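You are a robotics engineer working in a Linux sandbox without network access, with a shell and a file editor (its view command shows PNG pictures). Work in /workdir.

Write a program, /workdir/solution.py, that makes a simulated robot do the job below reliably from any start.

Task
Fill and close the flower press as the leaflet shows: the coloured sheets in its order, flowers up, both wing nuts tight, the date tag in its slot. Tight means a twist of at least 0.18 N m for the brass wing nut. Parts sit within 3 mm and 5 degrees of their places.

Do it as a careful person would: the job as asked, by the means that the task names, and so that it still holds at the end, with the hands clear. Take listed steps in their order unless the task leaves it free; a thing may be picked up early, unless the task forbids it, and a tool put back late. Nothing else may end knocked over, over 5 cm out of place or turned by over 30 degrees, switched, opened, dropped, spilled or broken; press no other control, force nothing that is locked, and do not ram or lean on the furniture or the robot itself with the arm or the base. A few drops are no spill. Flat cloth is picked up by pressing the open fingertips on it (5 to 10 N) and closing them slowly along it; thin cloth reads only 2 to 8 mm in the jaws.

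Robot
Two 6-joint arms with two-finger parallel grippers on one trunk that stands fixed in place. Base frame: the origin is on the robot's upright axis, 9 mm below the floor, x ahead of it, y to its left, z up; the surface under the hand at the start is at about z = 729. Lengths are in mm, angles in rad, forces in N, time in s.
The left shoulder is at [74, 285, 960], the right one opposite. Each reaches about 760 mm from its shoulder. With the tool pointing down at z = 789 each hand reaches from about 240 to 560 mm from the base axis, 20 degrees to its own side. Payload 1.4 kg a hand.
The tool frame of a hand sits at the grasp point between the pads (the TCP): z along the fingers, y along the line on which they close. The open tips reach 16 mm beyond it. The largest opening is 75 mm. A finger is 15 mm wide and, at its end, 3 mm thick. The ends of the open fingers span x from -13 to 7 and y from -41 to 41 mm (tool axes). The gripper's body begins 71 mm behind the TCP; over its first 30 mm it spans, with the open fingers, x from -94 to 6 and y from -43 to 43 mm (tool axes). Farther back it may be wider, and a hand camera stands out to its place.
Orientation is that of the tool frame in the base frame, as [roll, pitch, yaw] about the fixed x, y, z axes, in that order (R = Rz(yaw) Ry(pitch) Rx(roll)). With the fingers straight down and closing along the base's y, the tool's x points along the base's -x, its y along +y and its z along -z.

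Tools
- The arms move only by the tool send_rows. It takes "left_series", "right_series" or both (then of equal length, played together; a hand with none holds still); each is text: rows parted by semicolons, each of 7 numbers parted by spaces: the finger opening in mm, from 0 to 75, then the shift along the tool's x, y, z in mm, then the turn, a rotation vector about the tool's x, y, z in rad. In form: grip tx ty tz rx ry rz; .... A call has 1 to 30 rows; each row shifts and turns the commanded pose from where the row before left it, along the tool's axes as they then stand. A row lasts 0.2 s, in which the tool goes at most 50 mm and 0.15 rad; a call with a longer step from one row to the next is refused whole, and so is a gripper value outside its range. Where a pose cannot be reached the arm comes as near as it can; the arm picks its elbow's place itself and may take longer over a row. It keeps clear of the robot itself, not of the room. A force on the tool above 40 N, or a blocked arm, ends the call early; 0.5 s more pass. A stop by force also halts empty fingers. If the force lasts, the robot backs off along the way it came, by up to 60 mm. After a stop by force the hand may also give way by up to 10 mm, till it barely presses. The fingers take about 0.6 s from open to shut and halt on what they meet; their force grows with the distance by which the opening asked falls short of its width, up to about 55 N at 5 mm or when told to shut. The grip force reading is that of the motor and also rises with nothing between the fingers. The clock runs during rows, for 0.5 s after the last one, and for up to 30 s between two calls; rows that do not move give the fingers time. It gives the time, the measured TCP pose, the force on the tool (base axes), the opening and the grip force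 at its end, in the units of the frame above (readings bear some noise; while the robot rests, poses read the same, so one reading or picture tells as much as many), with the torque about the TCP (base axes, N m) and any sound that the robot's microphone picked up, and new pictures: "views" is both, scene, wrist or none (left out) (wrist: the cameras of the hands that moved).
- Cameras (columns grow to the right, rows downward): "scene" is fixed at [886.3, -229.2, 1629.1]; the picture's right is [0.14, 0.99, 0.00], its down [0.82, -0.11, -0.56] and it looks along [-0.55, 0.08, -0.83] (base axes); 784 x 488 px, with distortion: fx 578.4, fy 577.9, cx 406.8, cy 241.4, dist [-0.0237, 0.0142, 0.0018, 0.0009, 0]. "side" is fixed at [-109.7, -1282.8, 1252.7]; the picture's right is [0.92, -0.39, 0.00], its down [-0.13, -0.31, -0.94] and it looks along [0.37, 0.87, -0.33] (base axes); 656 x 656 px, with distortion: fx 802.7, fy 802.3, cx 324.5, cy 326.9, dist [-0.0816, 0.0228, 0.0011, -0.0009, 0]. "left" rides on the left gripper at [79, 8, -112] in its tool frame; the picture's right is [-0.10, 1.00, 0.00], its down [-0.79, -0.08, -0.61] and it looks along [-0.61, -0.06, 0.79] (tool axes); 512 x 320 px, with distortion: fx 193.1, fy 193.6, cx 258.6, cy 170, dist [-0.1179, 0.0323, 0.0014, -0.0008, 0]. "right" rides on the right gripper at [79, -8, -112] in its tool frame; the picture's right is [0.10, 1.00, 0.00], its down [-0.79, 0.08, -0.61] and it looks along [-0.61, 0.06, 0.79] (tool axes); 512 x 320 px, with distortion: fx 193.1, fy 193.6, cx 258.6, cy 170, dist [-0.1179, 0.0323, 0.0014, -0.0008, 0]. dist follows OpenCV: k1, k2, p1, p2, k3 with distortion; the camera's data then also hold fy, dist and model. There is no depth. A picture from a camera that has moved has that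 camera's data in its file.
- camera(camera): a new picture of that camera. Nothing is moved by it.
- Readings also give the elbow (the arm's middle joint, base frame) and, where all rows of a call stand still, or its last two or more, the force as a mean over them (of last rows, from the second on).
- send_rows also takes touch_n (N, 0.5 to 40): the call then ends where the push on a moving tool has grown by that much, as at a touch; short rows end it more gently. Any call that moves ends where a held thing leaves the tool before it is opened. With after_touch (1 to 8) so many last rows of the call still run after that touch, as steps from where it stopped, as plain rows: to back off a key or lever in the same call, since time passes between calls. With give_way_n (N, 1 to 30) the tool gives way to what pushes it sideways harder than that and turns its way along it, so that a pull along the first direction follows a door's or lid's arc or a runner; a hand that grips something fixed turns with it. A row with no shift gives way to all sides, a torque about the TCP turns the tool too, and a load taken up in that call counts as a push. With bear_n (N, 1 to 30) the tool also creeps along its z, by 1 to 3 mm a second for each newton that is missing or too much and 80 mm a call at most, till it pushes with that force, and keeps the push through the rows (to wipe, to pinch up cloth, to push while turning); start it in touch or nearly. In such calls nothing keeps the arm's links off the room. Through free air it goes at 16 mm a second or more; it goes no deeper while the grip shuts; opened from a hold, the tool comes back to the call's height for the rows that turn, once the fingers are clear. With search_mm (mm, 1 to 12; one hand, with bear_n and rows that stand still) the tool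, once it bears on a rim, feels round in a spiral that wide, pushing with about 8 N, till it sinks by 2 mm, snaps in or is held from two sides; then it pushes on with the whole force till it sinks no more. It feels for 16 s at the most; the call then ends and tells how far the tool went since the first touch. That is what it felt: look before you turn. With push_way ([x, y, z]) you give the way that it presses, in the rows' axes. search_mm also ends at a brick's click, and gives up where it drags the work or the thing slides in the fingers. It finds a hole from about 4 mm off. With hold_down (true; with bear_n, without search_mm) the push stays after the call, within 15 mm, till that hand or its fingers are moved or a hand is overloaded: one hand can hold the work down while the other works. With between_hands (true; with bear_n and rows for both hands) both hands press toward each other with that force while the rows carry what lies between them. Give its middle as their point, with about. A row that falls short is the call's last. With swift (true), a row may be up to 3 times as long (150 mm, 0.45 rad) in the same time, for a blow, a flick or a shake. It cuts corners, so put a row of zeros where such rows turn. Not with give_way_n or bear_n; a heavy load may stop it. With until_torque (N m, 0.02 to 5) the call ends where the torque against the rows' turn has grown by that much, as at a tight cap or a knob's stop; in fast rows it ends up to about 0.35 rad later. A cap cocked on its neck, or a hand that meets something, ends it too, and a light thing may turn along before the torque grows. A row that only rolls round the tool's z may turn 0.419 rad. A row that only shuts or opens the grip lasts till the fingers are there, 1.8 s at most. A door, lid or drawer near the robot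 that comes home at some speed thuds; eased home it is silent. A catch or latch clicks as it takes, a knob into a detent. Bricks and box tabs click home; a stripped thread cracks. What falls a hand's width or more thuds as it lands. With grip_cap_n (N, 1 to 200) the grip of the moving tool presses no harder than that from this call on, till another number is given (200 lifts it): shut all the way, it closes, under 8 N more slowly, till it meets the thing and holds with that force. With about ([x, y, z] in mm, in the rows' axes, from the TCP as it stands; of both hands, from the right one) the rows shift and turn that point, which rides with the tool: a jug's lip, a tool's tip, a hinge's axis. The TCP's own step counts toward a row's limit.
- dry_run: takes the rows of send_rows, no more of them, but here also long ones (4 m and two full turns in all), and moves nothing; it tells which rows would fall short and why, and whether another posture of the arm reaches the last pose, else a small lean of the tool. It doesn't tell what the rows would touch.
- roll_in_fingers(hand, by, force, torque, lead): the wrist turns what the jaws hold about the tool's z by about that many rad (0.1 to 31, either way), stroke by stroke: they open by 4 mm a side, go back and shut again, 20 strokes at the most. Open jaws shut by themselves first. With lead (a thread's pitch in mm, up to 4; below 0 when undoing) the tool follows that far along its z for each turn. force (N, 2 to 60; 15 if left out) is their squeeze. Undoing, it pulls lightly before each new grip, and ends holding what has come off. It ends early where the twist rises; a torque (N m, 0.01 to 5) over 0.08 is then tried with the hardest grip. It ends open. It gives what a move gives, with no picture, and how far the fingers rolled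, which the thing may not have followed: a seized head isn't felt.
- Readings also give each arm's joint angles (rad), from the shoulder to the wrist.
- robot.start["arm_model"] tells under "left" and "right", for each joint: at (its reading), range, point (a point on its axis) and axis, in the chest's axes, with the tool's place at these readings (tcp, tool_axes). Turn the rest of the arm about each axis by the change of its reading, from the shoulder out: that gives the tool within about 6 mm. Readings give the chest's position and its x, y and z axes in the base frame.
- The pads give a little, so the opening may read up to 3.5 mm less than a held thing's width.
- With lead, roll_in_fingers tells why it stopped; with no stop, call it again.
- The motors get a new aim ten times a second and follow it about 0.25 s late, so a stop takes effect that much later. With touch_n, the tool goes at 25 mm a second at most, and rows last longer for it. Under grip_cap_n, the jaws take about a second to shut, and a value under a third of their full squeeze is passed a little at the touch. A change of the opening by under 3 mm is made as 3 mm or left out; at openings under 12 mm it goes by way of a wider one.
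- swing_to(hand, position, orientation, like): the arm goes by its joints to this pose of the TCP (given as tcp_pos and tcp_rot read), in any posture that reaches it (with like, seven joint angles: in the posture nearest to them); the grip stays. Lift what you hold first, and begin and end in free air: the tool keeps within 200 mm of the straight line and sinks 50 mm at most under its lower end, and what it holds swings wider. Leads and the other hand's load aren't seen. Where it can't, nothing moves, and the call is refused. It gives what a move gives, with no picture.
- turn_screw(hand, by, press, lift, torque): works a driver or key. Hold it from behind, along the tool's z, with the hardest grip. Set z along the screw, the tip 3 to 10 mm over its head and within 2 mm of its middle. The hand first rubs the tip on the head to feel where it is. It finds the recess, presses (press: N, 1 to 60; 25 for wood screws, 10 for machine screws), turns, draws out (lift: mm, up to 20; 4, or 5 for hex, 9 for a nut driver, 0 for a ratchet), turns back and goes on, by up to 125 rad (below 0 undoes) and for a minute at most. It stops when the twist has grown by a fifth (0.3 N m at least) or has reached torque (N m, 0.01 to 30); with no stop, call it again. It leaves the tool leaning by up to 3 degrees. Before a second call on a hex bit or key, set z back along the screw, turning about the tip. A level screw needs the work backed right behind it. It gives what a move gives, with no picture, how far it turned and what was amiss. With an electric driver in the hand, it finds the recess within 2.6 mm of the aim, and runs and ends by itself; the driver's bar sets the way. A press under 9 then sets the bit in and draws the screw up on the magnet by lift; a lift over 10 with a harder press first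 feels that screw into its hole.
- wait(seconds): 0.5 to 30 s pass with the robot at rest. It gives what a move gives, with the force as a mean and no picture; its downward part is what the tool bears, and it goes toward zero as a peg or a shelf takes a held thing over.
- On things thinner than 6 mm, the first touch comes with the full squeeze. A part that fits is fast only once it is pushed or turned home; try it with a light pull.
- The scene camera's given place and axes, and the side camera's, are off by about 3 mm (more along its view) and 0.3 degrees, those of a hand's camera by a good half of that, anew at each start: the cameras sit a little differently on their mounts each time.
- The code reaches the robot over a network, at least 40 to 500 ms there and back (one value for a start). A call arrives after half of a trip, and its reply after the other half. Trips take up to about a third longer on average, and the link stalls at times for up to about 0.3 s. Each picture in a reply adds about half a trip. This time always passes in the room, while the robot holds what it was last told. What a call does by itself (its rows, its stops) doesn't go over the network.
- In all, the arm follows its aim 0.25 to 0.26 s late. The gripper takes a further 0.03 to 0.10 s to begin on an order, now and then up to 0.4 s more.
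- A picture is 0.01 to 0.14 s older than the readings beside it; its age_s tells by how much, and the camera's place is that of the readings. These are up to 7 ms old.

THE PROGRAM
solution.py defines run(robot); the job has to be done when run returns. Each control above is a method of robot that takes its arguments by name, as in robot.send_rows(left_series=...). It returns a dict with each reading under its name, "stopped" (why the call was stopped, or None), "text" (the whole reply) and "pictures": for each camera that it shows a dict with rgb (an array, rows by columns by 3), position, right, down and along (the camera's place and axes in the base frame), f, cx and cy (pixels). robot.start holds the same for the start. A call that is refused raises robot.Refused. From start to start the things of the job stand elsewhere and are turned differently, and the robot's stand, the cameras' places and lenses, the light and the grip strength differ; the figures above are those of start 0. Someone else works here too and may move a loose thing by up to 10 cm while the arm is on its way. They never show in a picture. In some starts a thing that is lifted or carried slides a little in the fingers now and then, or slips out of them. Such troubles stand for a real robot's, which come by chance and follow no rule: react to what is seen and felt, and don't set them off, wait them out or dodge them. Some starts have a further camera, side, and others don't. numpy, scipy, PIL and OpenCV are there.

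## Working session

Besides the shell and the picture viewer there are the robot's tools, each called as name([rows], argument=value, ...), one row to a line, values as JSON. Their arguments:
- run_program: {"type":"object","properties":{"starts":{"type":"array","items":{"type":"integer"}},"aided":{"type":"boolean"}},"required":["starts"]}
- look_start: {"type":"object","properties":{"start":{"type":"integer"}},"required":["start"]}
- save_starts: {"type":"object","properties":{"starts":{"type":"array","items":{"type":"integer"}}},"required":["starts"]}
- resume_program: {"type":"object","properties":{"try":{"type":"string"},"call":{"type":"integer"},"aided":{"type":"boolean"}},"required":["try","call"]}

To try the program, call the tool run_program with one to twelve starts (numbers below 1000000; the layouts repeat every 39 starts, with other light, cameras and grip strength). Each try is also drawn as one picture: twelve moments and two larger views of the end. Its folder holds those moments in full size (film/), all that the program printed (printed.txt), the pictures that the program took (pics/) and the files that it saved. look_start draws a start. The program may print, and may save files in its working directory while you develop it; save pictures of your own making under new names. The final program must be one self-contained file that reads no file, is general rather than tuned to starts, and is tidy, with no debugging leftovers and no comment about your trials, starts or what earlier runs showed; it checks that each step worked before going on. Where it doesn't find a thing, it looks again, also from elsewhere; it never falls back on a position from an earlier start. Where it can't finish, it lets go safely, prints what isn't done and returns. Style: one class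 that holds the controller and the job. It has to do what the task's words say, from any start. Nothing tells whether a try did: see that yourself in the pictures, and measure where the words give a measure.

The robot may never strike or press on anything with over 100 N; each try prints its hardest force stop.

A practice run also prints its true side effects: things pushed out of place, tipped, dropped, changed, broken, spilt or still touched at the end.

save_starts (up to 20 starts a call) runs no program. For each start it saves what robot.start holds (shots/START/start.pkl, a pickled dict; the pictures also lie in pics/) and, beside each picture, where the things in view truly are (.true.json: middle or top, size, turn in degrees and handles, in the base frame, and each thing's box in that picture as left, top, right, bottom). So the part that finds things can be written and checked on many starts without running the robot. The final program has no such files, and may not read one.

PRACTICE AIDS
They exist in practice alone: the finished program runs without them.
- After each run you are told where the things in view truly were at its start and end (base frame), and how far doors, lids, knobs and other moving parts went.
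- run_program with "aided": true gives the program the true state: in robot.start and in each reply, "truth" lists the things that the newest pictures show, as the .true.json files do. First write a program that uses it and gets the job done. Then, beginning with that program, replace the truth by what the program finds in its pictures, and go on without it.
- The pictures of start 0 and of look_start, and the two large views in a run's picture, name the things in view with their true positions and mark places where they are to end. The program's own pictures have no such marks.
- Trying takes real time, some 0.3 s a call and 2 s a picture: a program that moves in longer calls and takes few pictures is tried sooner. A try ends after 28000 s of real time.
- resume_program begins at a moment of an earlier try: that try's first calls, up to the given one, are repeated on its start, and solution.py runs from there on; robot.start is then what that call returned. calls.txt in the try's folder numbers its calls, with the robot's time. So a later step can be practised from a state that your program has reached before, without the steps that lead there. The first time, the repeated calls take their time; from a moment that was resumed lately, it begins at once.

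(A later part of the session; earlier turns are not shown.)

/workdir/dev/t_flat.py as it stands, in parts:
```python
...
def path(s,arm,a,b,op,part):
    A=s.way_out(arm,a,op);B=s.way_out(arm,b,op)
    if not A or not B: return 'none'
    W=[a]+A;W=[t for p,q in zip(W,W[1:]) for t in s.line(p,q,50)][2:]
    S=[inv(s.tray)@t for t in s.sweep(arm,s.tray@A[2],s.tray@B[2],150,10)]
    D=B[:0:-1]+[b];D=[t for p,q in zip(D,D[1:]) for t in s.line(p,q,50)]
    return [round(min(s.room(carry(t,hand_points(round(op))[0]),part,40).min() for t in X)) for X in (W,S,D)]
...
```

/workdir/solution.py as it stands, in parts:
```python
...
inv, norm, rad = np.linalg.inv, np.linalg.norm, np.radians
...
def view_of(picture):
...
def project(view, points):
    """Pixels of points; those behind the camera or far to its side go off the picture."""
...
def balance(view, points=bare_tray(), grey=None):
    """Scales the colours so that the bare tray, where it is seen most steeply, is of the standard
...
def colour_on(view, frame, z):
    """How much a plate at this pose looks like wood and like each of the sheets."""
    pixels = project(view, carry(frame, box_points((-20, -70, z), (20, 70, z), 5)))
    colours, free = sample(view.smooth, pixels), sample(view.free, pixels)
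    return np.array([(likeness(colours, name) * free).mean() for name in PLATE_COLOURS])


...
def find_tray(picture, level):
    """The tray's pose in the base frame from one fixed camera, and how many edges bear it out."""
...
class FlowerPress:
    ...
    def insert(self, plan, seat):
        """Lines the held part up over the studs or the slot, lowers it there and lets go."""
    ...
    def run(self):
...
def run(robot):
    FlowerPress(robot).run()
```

View /workdir/runs/060_start5086/film.png

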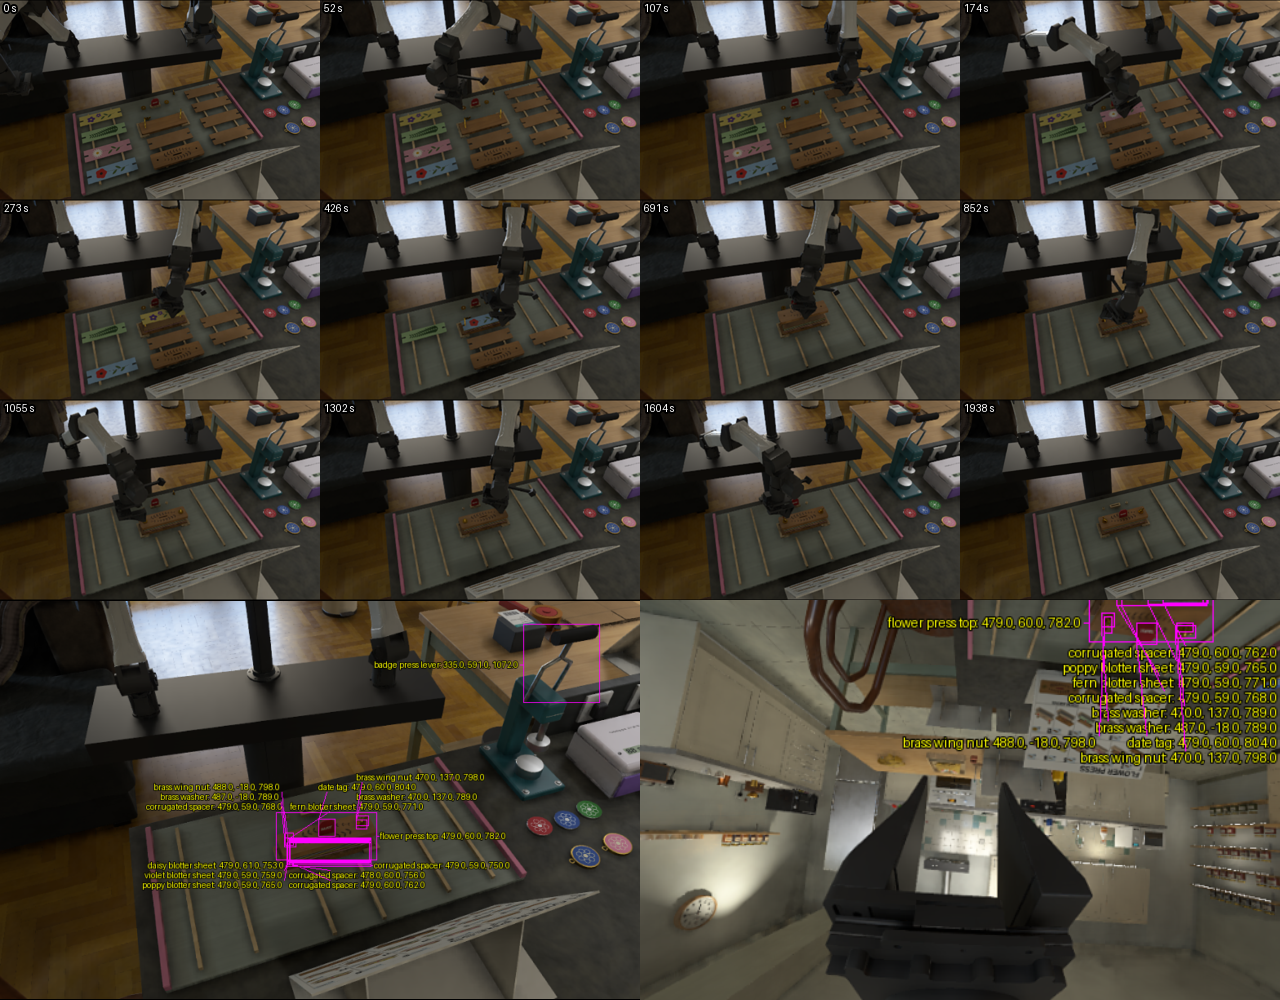

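```bash
cd /workdir && ls runs/060_start5086/film && grep -n -i "left the tool" runs/060_start5086/calls.txt | cut -c1-300; wc -l runs/060_start5086/calls.txt; head -5 runs/060_start5086/calls.txt | cut -c1-300; grep -n -i "flower\|face" solution.py | head -40
```

```text
00_0s.png
01_52s.png
02_107s.png
03_174s.png
04_273s.png
05_426s.png
06_691s.png
07_852s.png
08_1055s.png
09_1302s.png
10_1604s.png
11_1938s.png
992 runs/060_start5086/calls.txt
1 2.8 s send_rows
2 4.9 s send_rows
3 7.2 s send_rows
4 10.2 s send_rows
5 10.4 s camera
1:"""Fills and closes the flower press.
190:def edge_line(points, colour, side=0.0, face=(0, 0, 1), step=4.0, trim=1.5):
191:    """Samples along the rim of a face, which lies to the left of the line. A row holds the place,
199:            rows.append(np.r_[a + along * s, along, np.cross(along, face), COLOURS[colour], side])
231:        edges = edge_line(corners[k][np.r_[order, order[0]]], colour, face=toward / norm(toward), step=1.5, trim=0)
409:    sheet has its flower on that side."""
498:        lines.append(edge_line(outer, "dark", face=(-side, 0, 0), step=2, trim=0))
500:            lines.append(edge_line(inner, "dark", face=(0, -1, 0), step=4, trim=0))
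620:def flower_on(view, frame):
621:    """Above zero if a sheet at this pose has its flower on the side of its z axis; its back is plain."""
700:class FlowerPress:
1134:                    face = box_points(other.high * (-1, -1, 1) + (4, 4, 0), other.high - (4, 4, 0), 20)
1135:                    cv2.fillConvexPoly(rest.free, hull_of(view, carry(other.pose, face)), 1)
1280:            part.overturned = sum(flower_on(view, part.pose) for view in views) < 0
1440:                # Held by its faces, a plate is set down aslant, so that it sinks onto its back.
1491:        edge or else rest on the part's face, which takes it along only a short way."""
1492:        face = middle_of(part) + (0, 0, min(SIZES[part.kind]) / 2)
1499:                point, yaw, slide, slack = face - way * behind - (0, 0, 4), 0, length, 2
1501:                yaw = np.arctan2(*(face - self.shoulder(arm))[1::-1])
1502:                point, slide, slack = face + way * 15 * (part.kind in PLATES), min(length, 24), 6
1873:        if part.overturned:  # Laid off centre on the studs' ends, a sheet rolls over onto its other face.
1927:    FlowerPress(robot).run()
```

```bash
cd /workdir && cmp solution.py runs/060_start5086/solution.py && echo same && for d in runs/060_*; do echo $d $(ls $d/pics/*scene*.png 2>/dev/null | wc -l) $(ls $d/pics | wc -l); done; ls runs/060_start5086/pics | head -60; sed -n 1,60p solution.py
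```

```text
same
runs/060_start5083 1 544
runs/060_start5084 1 496
runs/060_start5085 1 436
runs/060_start5086 1 572
runs/060_start5087 1 496
runs/060_start5088 1 486
runs/060_start5089 1 490
runs/060_start5090 1 558
runs/060_start5091 1 534
runs/060_start5092 1 526
runs/060_start5093 1 458
runs/060_start5094 1 462
000_left.json
000_left.png
000_right.json
000_right.png
000_scene.json
000_scene.png
000_side.json
000_side.png
006_right.json
006_right.png
010_right.json
010_right.png
014_right.json
014_right.png
022_left.json
022_left.png
026_left.json
026_left.png
030_left.json
030_left.png
034_left.json
034_left.png
040_left.json
040_left.png
046_left.json
046_left.png
051_left.json
051_left.png
057_left.json
057_left.png
059_left.json
059_left.png
063_left.json
063_left.png
065_left.json
065_left.png
070_left.json
070_left.png
072_left.json
072_left.png
075_left.json
075_left.png
077_left.json
077_left.png
080_left.json
080_left.png
084_left.json
084_left.png
093_right.json
093_right.png
096_right.json
096_right.png
099_right.json
099_right.png
1013_left.json
1013_left.png
1015_left.json
1015_left.png
101_right.json
101_right.png
"""Fills and closes the flower press.

All work is planned in the frame of the tray: its origin is under the middle of the press, on the
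tray's top, with x away from the robot, y along the press and z up (mm). The arms' readings are too
rough for the fits, so each hand takes its true place from the edges that its camera sees.
"""
from contextlib import contextmanager, suppress
from functools import lru_cache
from itertools import chain, islice, permutations, product, takewhile
from types import SimpleNamespace

import cv2
import numpy as np
from scipy.ndimage import binary_fill_holes
from scipy.spatial.transform import Rotation

inv, norm, rad = np.linalg.inv, np.linalg.norm, np.radians
HANDS = ("left", "right")


# ---------------------------------------------------------------- rigid motions

def pose(shift=(0, 0, 0), turn=(0, 0, 0)):
    """A 4 x 4 pose from a shift and a turn (a matrix or a rotation vector)."""
    turn = np.asarray(turn, float)
    out = np.eye(4)
    out[:3, :3] = turn if turn.ndim == 2 else cv2.Rodrigues(turn)[0]
    out[:3, 3] = shift
    return out


def flat(x, y, z, yaw=0.0):
    return pose((x, y, z), (0, 0, yaw))


def carry(frame, points):
    return np.asarray(points, float) @ frame[:3, :3].T + frame[:3, 3]


def unit(vector):
    return vector / norm(vector)


def turn_of(frame):
    return Rotation.from_matrix(frame[:3, :3]).as_rotvec()


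def yaw_of(frame):
    return np.arctan2(frame[1, 0] - frame[0, 1], frame[0, 0] + frame[1, 1])


def tilt_of(frame):
    return np.arccos(np.clip(frame[2, 2], -1, 1))


def wrap(angle, period=2 * np.pi):
    return (angle + period / 2) % period - period / 2


def gap(goal, now):
```

```bash
cd /workdir && sed -n 1780,1927p solution.py
```

```text
                    self.shift(arm, (0, 0, 20), 60)
                    seat = at_height(nut.pose, lowest)
                    if nut.pose[2, 3] < lowest + 1 or self.is_seated([self.look(arm)], nut, seat):
                        return
                    raise RuntimeError("the nut binds above its washer")
            except MISHAPS as trouble:
                self.recover(nut, trouble)
        raise LookupError("the nut doesn't get tight")

    # ------------------------------------------------------------ the job

    def look_round(self, arm):
        """Views of a hand's half of the tray, from which it learns its true place and its camera's."""
        views = []
        for _ in range(3):
            for x, y, z, yaw, grip in ((-60, 230, 190, 0, 75), (-30, 245, 125, 70, 40), (-70, 80, 125, 0, 10)):
                best = hand_down((x, y * arm.side, z), rad(yaw) * arm.side)
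                tools = [nudge(best, k * (self.shoulder(arm) - best[:3, 3])[:2]) for k in (0, 0.1, 0.2, 0.3, -0.2)]
                with suppress(RuntimeError):
                    views.append(self.travel(arm, max(tools, key=lambda tool: self.can_work(arm, tool, 75)), grip))
            if len(views) > 2 and views[-1].sure and self.calibrate(arm, views):
                return [view for view in views if view.sure]
        raise LookupError(f"the {arm.name} camera doesn't show the tray and the fingers")

    def survey(self):
        """Finds the tray, the true places of the hands and their cameras, and all parts."""
        pictures = self.robot.start["pictures"]
        for _ in range(3):
            tray, merit = max((find_tray(pictures[name], TABLE_HEIGHT) for name in self.fixed_cameras),
                              key=lambda found: found[1])
            if merit:
                break
            for arm in self.arms:
                self.park(arm)
            pictures = {name: self.robot.camera(camera=name)["pictures"][name] for name in self.fixed_cameras}
        else:
            raise LookupError("the tray is nowhere to be seen")
        self.tray = tray
        self.parts = [new_part("base", "wood", np.eye(4), "placed"), new_part("tag", "red", flat(PEG_X, 0, 0))]
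        self.parts += [new_part("washer", "brass", flat(PEG_X, y, 9)) for y in (55, -55)]
        overviews = [view_of(pictures[name]) for name in self.fixed_cameras]
        for view in overviews:
            view.pose = inv(tray) @ view.pose
            balance(view)
        self.parts += name_plates(overviews)
        views = [view for arm in self.arms[::-1] for view in self.look_round(arm)]
        self.parts[4:] = name_plates(views)
        for part in self.parts[1:]:
            if not self.refit(part, views, np.multiply(SLIDING, 0.003)):
                part.state = "lost"
        self.parts += [new_part("nut", "brass", np.eye(4), "lost") for _ in range(2)]
        for part in self.parts:
            if part.state == "lost":
                with suppress(LookupError):  # It may be under a plate, and is looked for again in its turn.
                    self.find(part, views)

    def advance(self, part, seat, mouth):
        """Takes a part one step nearer to its seat: into reach, upright, or onto the seat."""
        sides = lambda: self.close_views(carry(seat, part.high * (0, 0, 1)), (60, 100), 2)
        if part.state == "lost":
            # Wood that has fallen onto its seat may not stand out by its colour.
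            if part.colour == "wood" and norm(part.pose[:2, 3]) < 25 and self.is_seated(list(sides()), part, seat):
                return
            self.find(part)
            off = gap(part.pose, seat)
            if part.kind == "nut" and norm(off[:2]) < 8 and off[2] < 3.5 and tilt_of(part.pose) < 0.7:
                # So near the stud it can only be on the thread, and to lift it would lift the press.
                part.pose = seat = flat(*seat[:3, 3] + (0, 0, np.clip(off[2], -6, 0)), yaw_of(part.pose))
            if self.place(part, seat):
                return
        plate = part.kind in PLATES and tilt_of(part.pose) < STEEP
        plan = self.plan_fitting(part, seat, mouth, 3.9 if plate else 2 if part.kind == "nut" else np.inf)
        if part.kind == "nut" and not part.relaid and (part.mishaps or abs(part.pose[2, 3]) > 1):
            plan = None
        if not plan and plate:
            detour = self.plan_drag(part, seat, mouth)
            if detour:
                return self.drag(detour)
            plan = self.plan_fitting(part, seat, mouth)
        if not plan and not (part.relaid and tilt_of(part.pose) < 0.1):
            detour = self.plan_relay(part, seat, mouth)
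            if detour:
                self.take(detour)
                part.relaid = True
                return self.set_down(detour.arm, detour.over)
        plan = plan or self.plan_fitting(part, seat, mouth)
        if not plan:
            detour = self.plan_freeing(part)
            if detour:
                return self.drag(detour)
            part.state, part.relaid = "lost", False
            raise RuntimeError(f"no hand can take the {part.name} as it lies")
        self.take(plan)
        if part.overturned:  # Laid off centre on the studs' ends, a sheet rolls over onto its other face.
            return self.set_down(plan.arm, nudge(plan.over, (8, 0, 4)))
        self.insert(plan, seat)
        # One view doesn't show a washer caught on its stud, or the tag leaning; the tag is found anew.
        if part.kind == "washer":
            self.is_seated(list(sides()), part, seat)
        elif part.kind != "tag":
            any(self.is_seated([view], part, seat) for view in chain([self.look(plan.arm)], sides()))

    def install(self, part, seat, mouth=STUD_TOP):
        for _ in range(20):
            if part.state == "placed":
                return
            try:
                self.advance(part, seat, mouth)
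            except MISHAPS as trouble:
                self.recover(part, trouble)
        raise LookupError(f"the {part.name} can't be put in its place")

    def do_step(self, name, y):
        """Does one of the leaflet's steps; a washer or a nut goes on the stud at y."""
        free = [part for part in self.parts if part.name == name and part.state != "placed"]
        part = min(free, key=lambda p: p.pose[0, 3] if p.kind in PLATES else -p.pose[1, 3] * y)
        if part.kind in PLATES:
            self.install(part, flat(0, 0, self.stack_top))
            self.stack_top += part.high[2]
        elif part.kind == "washer":
            self.install(part, flat(0, y, self.stack_top))
        elif part.kind == "nut":
            # The second nut presses the stack further, so the first one is tried again after it.
            earlier = [nut for nut in self.parts if nut.kind == "nut" and nut.state == "placed"]
            self.install(part, flat(0, y, THREAD_START))
            for nut in [part] + earlier:
                self.tighten(nut)
        else:
            self.install(part, flat(0, 0, self.stack_top - SLOT_DEPTH), self.stack_top)

    def run(self):
        troubles = *MISHAPS, LookupError, self.robot.Refused
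        try:
            self.survey()
            while self.todo:
                self.do_step(self.todo[0], STUD_Y * (1 if len(self.todo) % 2 else -1))
                self.todo.pop(0)
        except troubles as trouble:
            print(f"Stopped: {trouble}. Not done: {', '.join(self.todo)}.")
        with suppress(*troubles):
            self.let_go()
        for arm in self.arms:
            with suppress(*troubles):
                self.park(arm)


def run(robot):
    FlowerPress(robot).run()
```

```bash
cd /workdir && cat runs/060_start5086/pics/101_right.json | head -c 700; echo; grep -n "^COLOURS\|^def find_tray\|^TABLE_HEIGHT\|^def view_of\|^def balance\|^def project\|^def colour" -A7 solution.py | head -90
```

```text
{"position": [596.2, -294.4, 847.2], "right": [-0.9678, -0.2087, -0.1411], "down": [-0.2184, 0.4159, 0.8828], "along": [-0.1256, 0.8851, -0.4481], "f": 193.1, "cx": 258.6, "cy": 170.0, "fy": 193.6, "dist": [-0.1179, 0.0323, 0.0014, -0.0008, 0], "model": "radial", "age_s": 0.048}
139:COLOURS = {"wood": (1.53, 1.11, 0.8), "pale": (1.58, 1.29, 1.03), "yellow": (1.67, 1.48, 0.9),
140-           "green": (1.28, 1.51, 1.2), "pink": (1.76, 1.22, 1.51), "blue": (1.23, 1.42, 1.85),
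141-           "red": (0.87, 0.32, 0.31), "brass": (1.02, 0.77, 0.31), "light": (1.5, 1.5, 1.5), "dark": (0.3, 0.3, 0.3)}
142-
143-
144:def view_of(picture):
145-    rgb = np.asarray(picture["rgb"], np.float32)
146-    free = np.zeros(rgb.shape[:2], np.float32)
147-    free[4:-4, 4:-4] = 1
148-    axes = np.transpose([picture["right"], picture["down"], picture["along"]])
149-    return SimpleNamespace(
150-        smooth=cv2.GaussianBlur(rgb, (0, 0), 0.7), free=free,
151-        pose=pose(picture["position"], Rotation.from_matrix(axes).as_matrix()),
--
157:def project(view, points):
158-    """Pixels of points; those behind the camera or far to its side go off the picture."""
159-    local = (np.asarray(points, float) - view.pose[:3, 3]) @ view.pose[:3, :3]
160-    depth = np.maximum(local[..., 2], np.hypot(local[..., 0], local[..., 1]) / 2.6 + 1e-6)
161-    x, y = local[..., 0] / depth, local[..., 1] / depth
162-    k1, k2, p1, p2, k3 = view.lens
163-    r = x * x + y * y
164-    gain = 1 + r * (k1 + r * (k2 + r * k3))
--
567:def balance(view, points=bare_tray(), grey=None):
568-    """Scales the colours so that the bare tray, where it is seen most steeply, is of the standard
569-    grey. Returns the colour that it had; the given one stands in if too little tray is in view."""
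570-    pixels = project(view, points[np.argsort(norm(points - view.pose[:3, 3], axis=1))])
571-    colours = sample(view.smooth, pixels)[sample(view.free, pixels) > 0.99]
572-    if len(colours) > (25 if grey is None else 250):
573-        grey = np.median(colours[:max(250, len(colours) // 2)], 0)
574-    elif grey is None:
--
613:def colour_on(view, frame, z):
614-    """How much a plate at this pose looks like wood and like each of the sheets."""
615-    pixels = project(view, carry(frame, box_points((-20, -70, z), (20, 70, z), 5)))
616-    colours, free = sample(view.smooth, pixels), sample(view.free, pixels)
617-    return np.array([(likeness(colours, name) * free).mean() for name in PLATE_COLOURS])
618-
619-
620-def flower_on(view, frame):
--
637:def find_tray(picture, level):
638-    """The tray's pose in the base frame from one fixed camera, and how many edges bear it out."""
639-    view, step = view_of(picture), 5.0
640-    colours, free, places = plan_of(view, (-100, -750), (950, 700), level + RAIL_TOP, step)
641-    middle = free & (abs(places[..., 0] - 450) < 250) & (abs(places[..., 1]) < 400)
642-    if middle.sum() < 100:
643-        return None, 0
644-    grey = np.median(colours[middle] / (colours[middle].mean(1, keepdims=True) + 1), 0)
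--
672:TABLE_HEIGHT = 730.0
673-SAFE_Z = 118.0
674-# Where a loose part can be: on or beside the tray, or on the press.
675-WORK_AREAS = np.array([[(-225, -400, -20), (320, 400, 28)], [(-40, -110, 0), (40, 110, 90)]])
676-# How far a part may be off where it lies flat, stands in a slot, or leans on the studs.
677-SLIDING, IN_SLOT, ON_EDGE = (3, 3, 0.01, 1e-4, 1e-4, 0.1), (1, 1, 1.5, 0.02, 0.05, 0.01), (3, 5, 1, 0.02, 0.15, 0.03)
678-WING_TIPS, WINGS_HELD, WINGS_OPEN = (0, 0, 10.7), 29.5, 44.0
679-RIGHTS_ITSELF, TOPPLED = 0.76, 2.07  # A nut let go with more tilt than the first falls over to the second.
```

```bash
cd /workdir && cat > dev/flowers_check.py <<'EOF'
import sys, json, glob, os
sys.dont_write_bytecode = True
sys.path.insert(0, '/workdir')
import numpy as np, cv2
import solution as S
from multiprocessing import Pool

def load(p):
    d = json.load(open(p[:-4] + '.json')); d['rgb'] = cv2.imread(p)[..., ::-1]; return d

def one(run):
    tray, merit = max((S.find_tray(load(p), S.TABLE_HEIGHT) for p in glob.glob(run + '/pics/000_s*.png')), key=lambda f: f[1])
    files = sorted([p for p in glob.glob(run + '/pics/*.png') if p.endswith(('left.png', 'right.png'))], key=lambda p: int(os.path.basename(p).split('_')[0]))
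    rec = []
    for p in files[1:]:
        pic = load(p); v = S.view_of(pic); v.pose = S.inv(tray) @ v.pose
        try: S.balance(v)
        except Exception: continue
        sc = S.colour_on(v, np.eye(4), 22)
        px = S.project(v, np.array([[x, y, 22] for x in (-35, 35) for y in (-100, 100)]))
        rec.append((p, sc, px))
    tiles = []
    for c in ('pink', 'yellow', 'blue', 'green'):
        k = list(S.PLATE_COLOURS).index(c)
        top = max(r[1][k] for r in rec if r[1].argmax() == k)
        p, sc, px = [r for r in rec if r[1][k] > 0.8 * top and r[1].argmax() == k][-1]
        im = cv2.imread(p); m = np.clip(px.mean(0), (120, 80), (392, 240)).astype(int)
        t = im[m[1]-80:m[1]+80, m[0]-120:m[0]+120].astype(float)
        t = np.clip(t * 235 / np.percentile(t, 99), 0, 255).astype(np.uint8)
        cv2.putText(t, run[-4:] + ' ' + os.path.basename(p)[:-4], (2, 12), 0, 0.42, (0, 255, 255), 1)
        tiles.append(t)
    return np.hstack(tiles)

if __name__ == '__main__':
    rows = Pool(4).map(one, sorted(glob.glob('/workdir/runs/060_*')))
    cv2.imwrite('/workdir/dev/flowers_060_a.png', np.vstack(rows[:6]))
    cv2.imwrite('/workdir/dev/flowers_060_b.png', np.vstack(rows[6:]))
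EOF
python3 dev/flowers_check.py && ls -la dev/flowers_060_*.png
```

```text
-rw-r--r-- 1 agent agent 1574368 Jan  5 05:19 dev/flowers_060_a.png
-rw-r--r-- 1 agent agent 1521569 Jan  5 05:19 dev/flowers_060_b.png
```

View /workdir/dev/flowers_060_a.png

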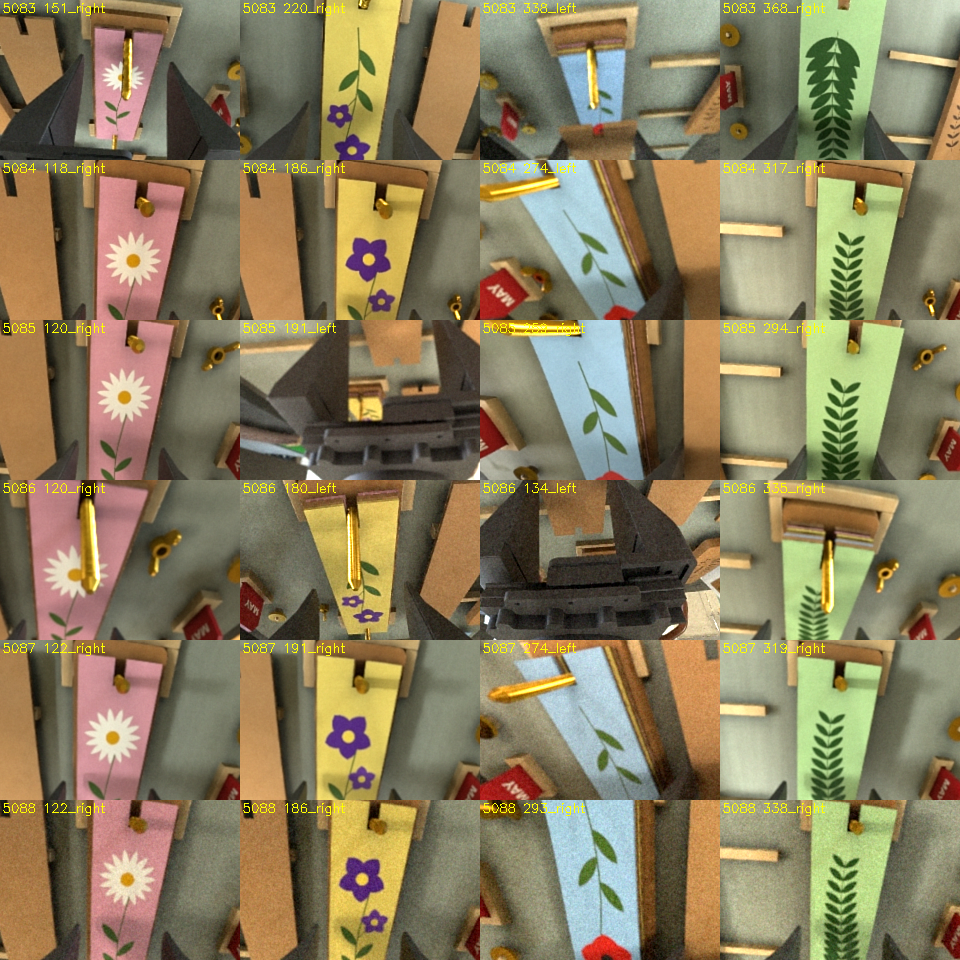

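View /workdir/dev/flowers_060_b.png

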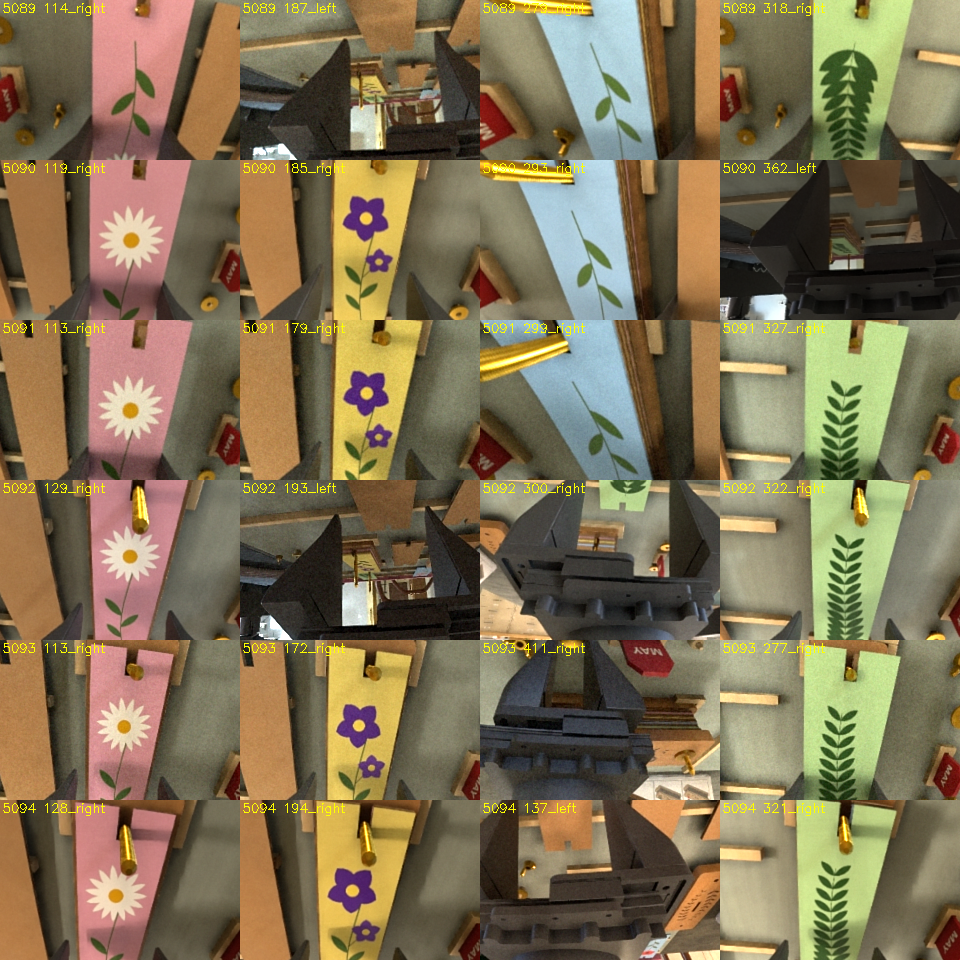

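```bash
cd /workdir && sed -i 's/        rec.append((p, sc, px))/        if 20 < S.project(v, np.array([[0, 0, 22]]))[0, 1] < 165 and 150 < S.project(v, np.array([[0, 0, 22]]))[0, 0] < 360: rec.append((p, sc, px))/' dev/flowers_check.py && python3 dev/flowers_check.py && python3 - <<'EOF'
import cv2, numpy as np
im = np.vstack([cv2.imread('/workdir/dev/flowers_060_a.png'), cv2.imread('/workdir/dev/flowers_060_b.png')])
want = [(5085,1),(5086,2),(5089,1),(5090,3),(5092,1),(5092,2),(5093,2),(5094,2)]
t = [im[(s-5083)*160:(s-5082)*160, c*240:(c+1)*240] for s,c in want]
cv2.imwrite('/workdir/dev/flowers_060_c.png', np.vstack([np.hstack(t[:4]), np.hstack(t[4:])]))
EOF
cmp solution.py dev/sol_060_final.py && echo unchanged
```

```text
unchanged
```

View /workdir/dev/flowers_060_c.png

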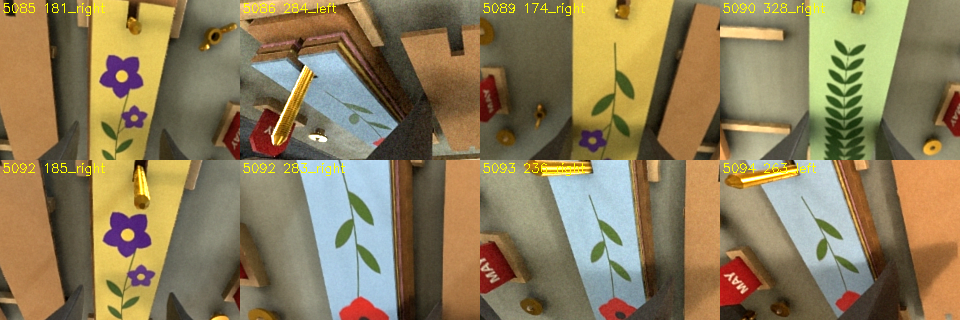

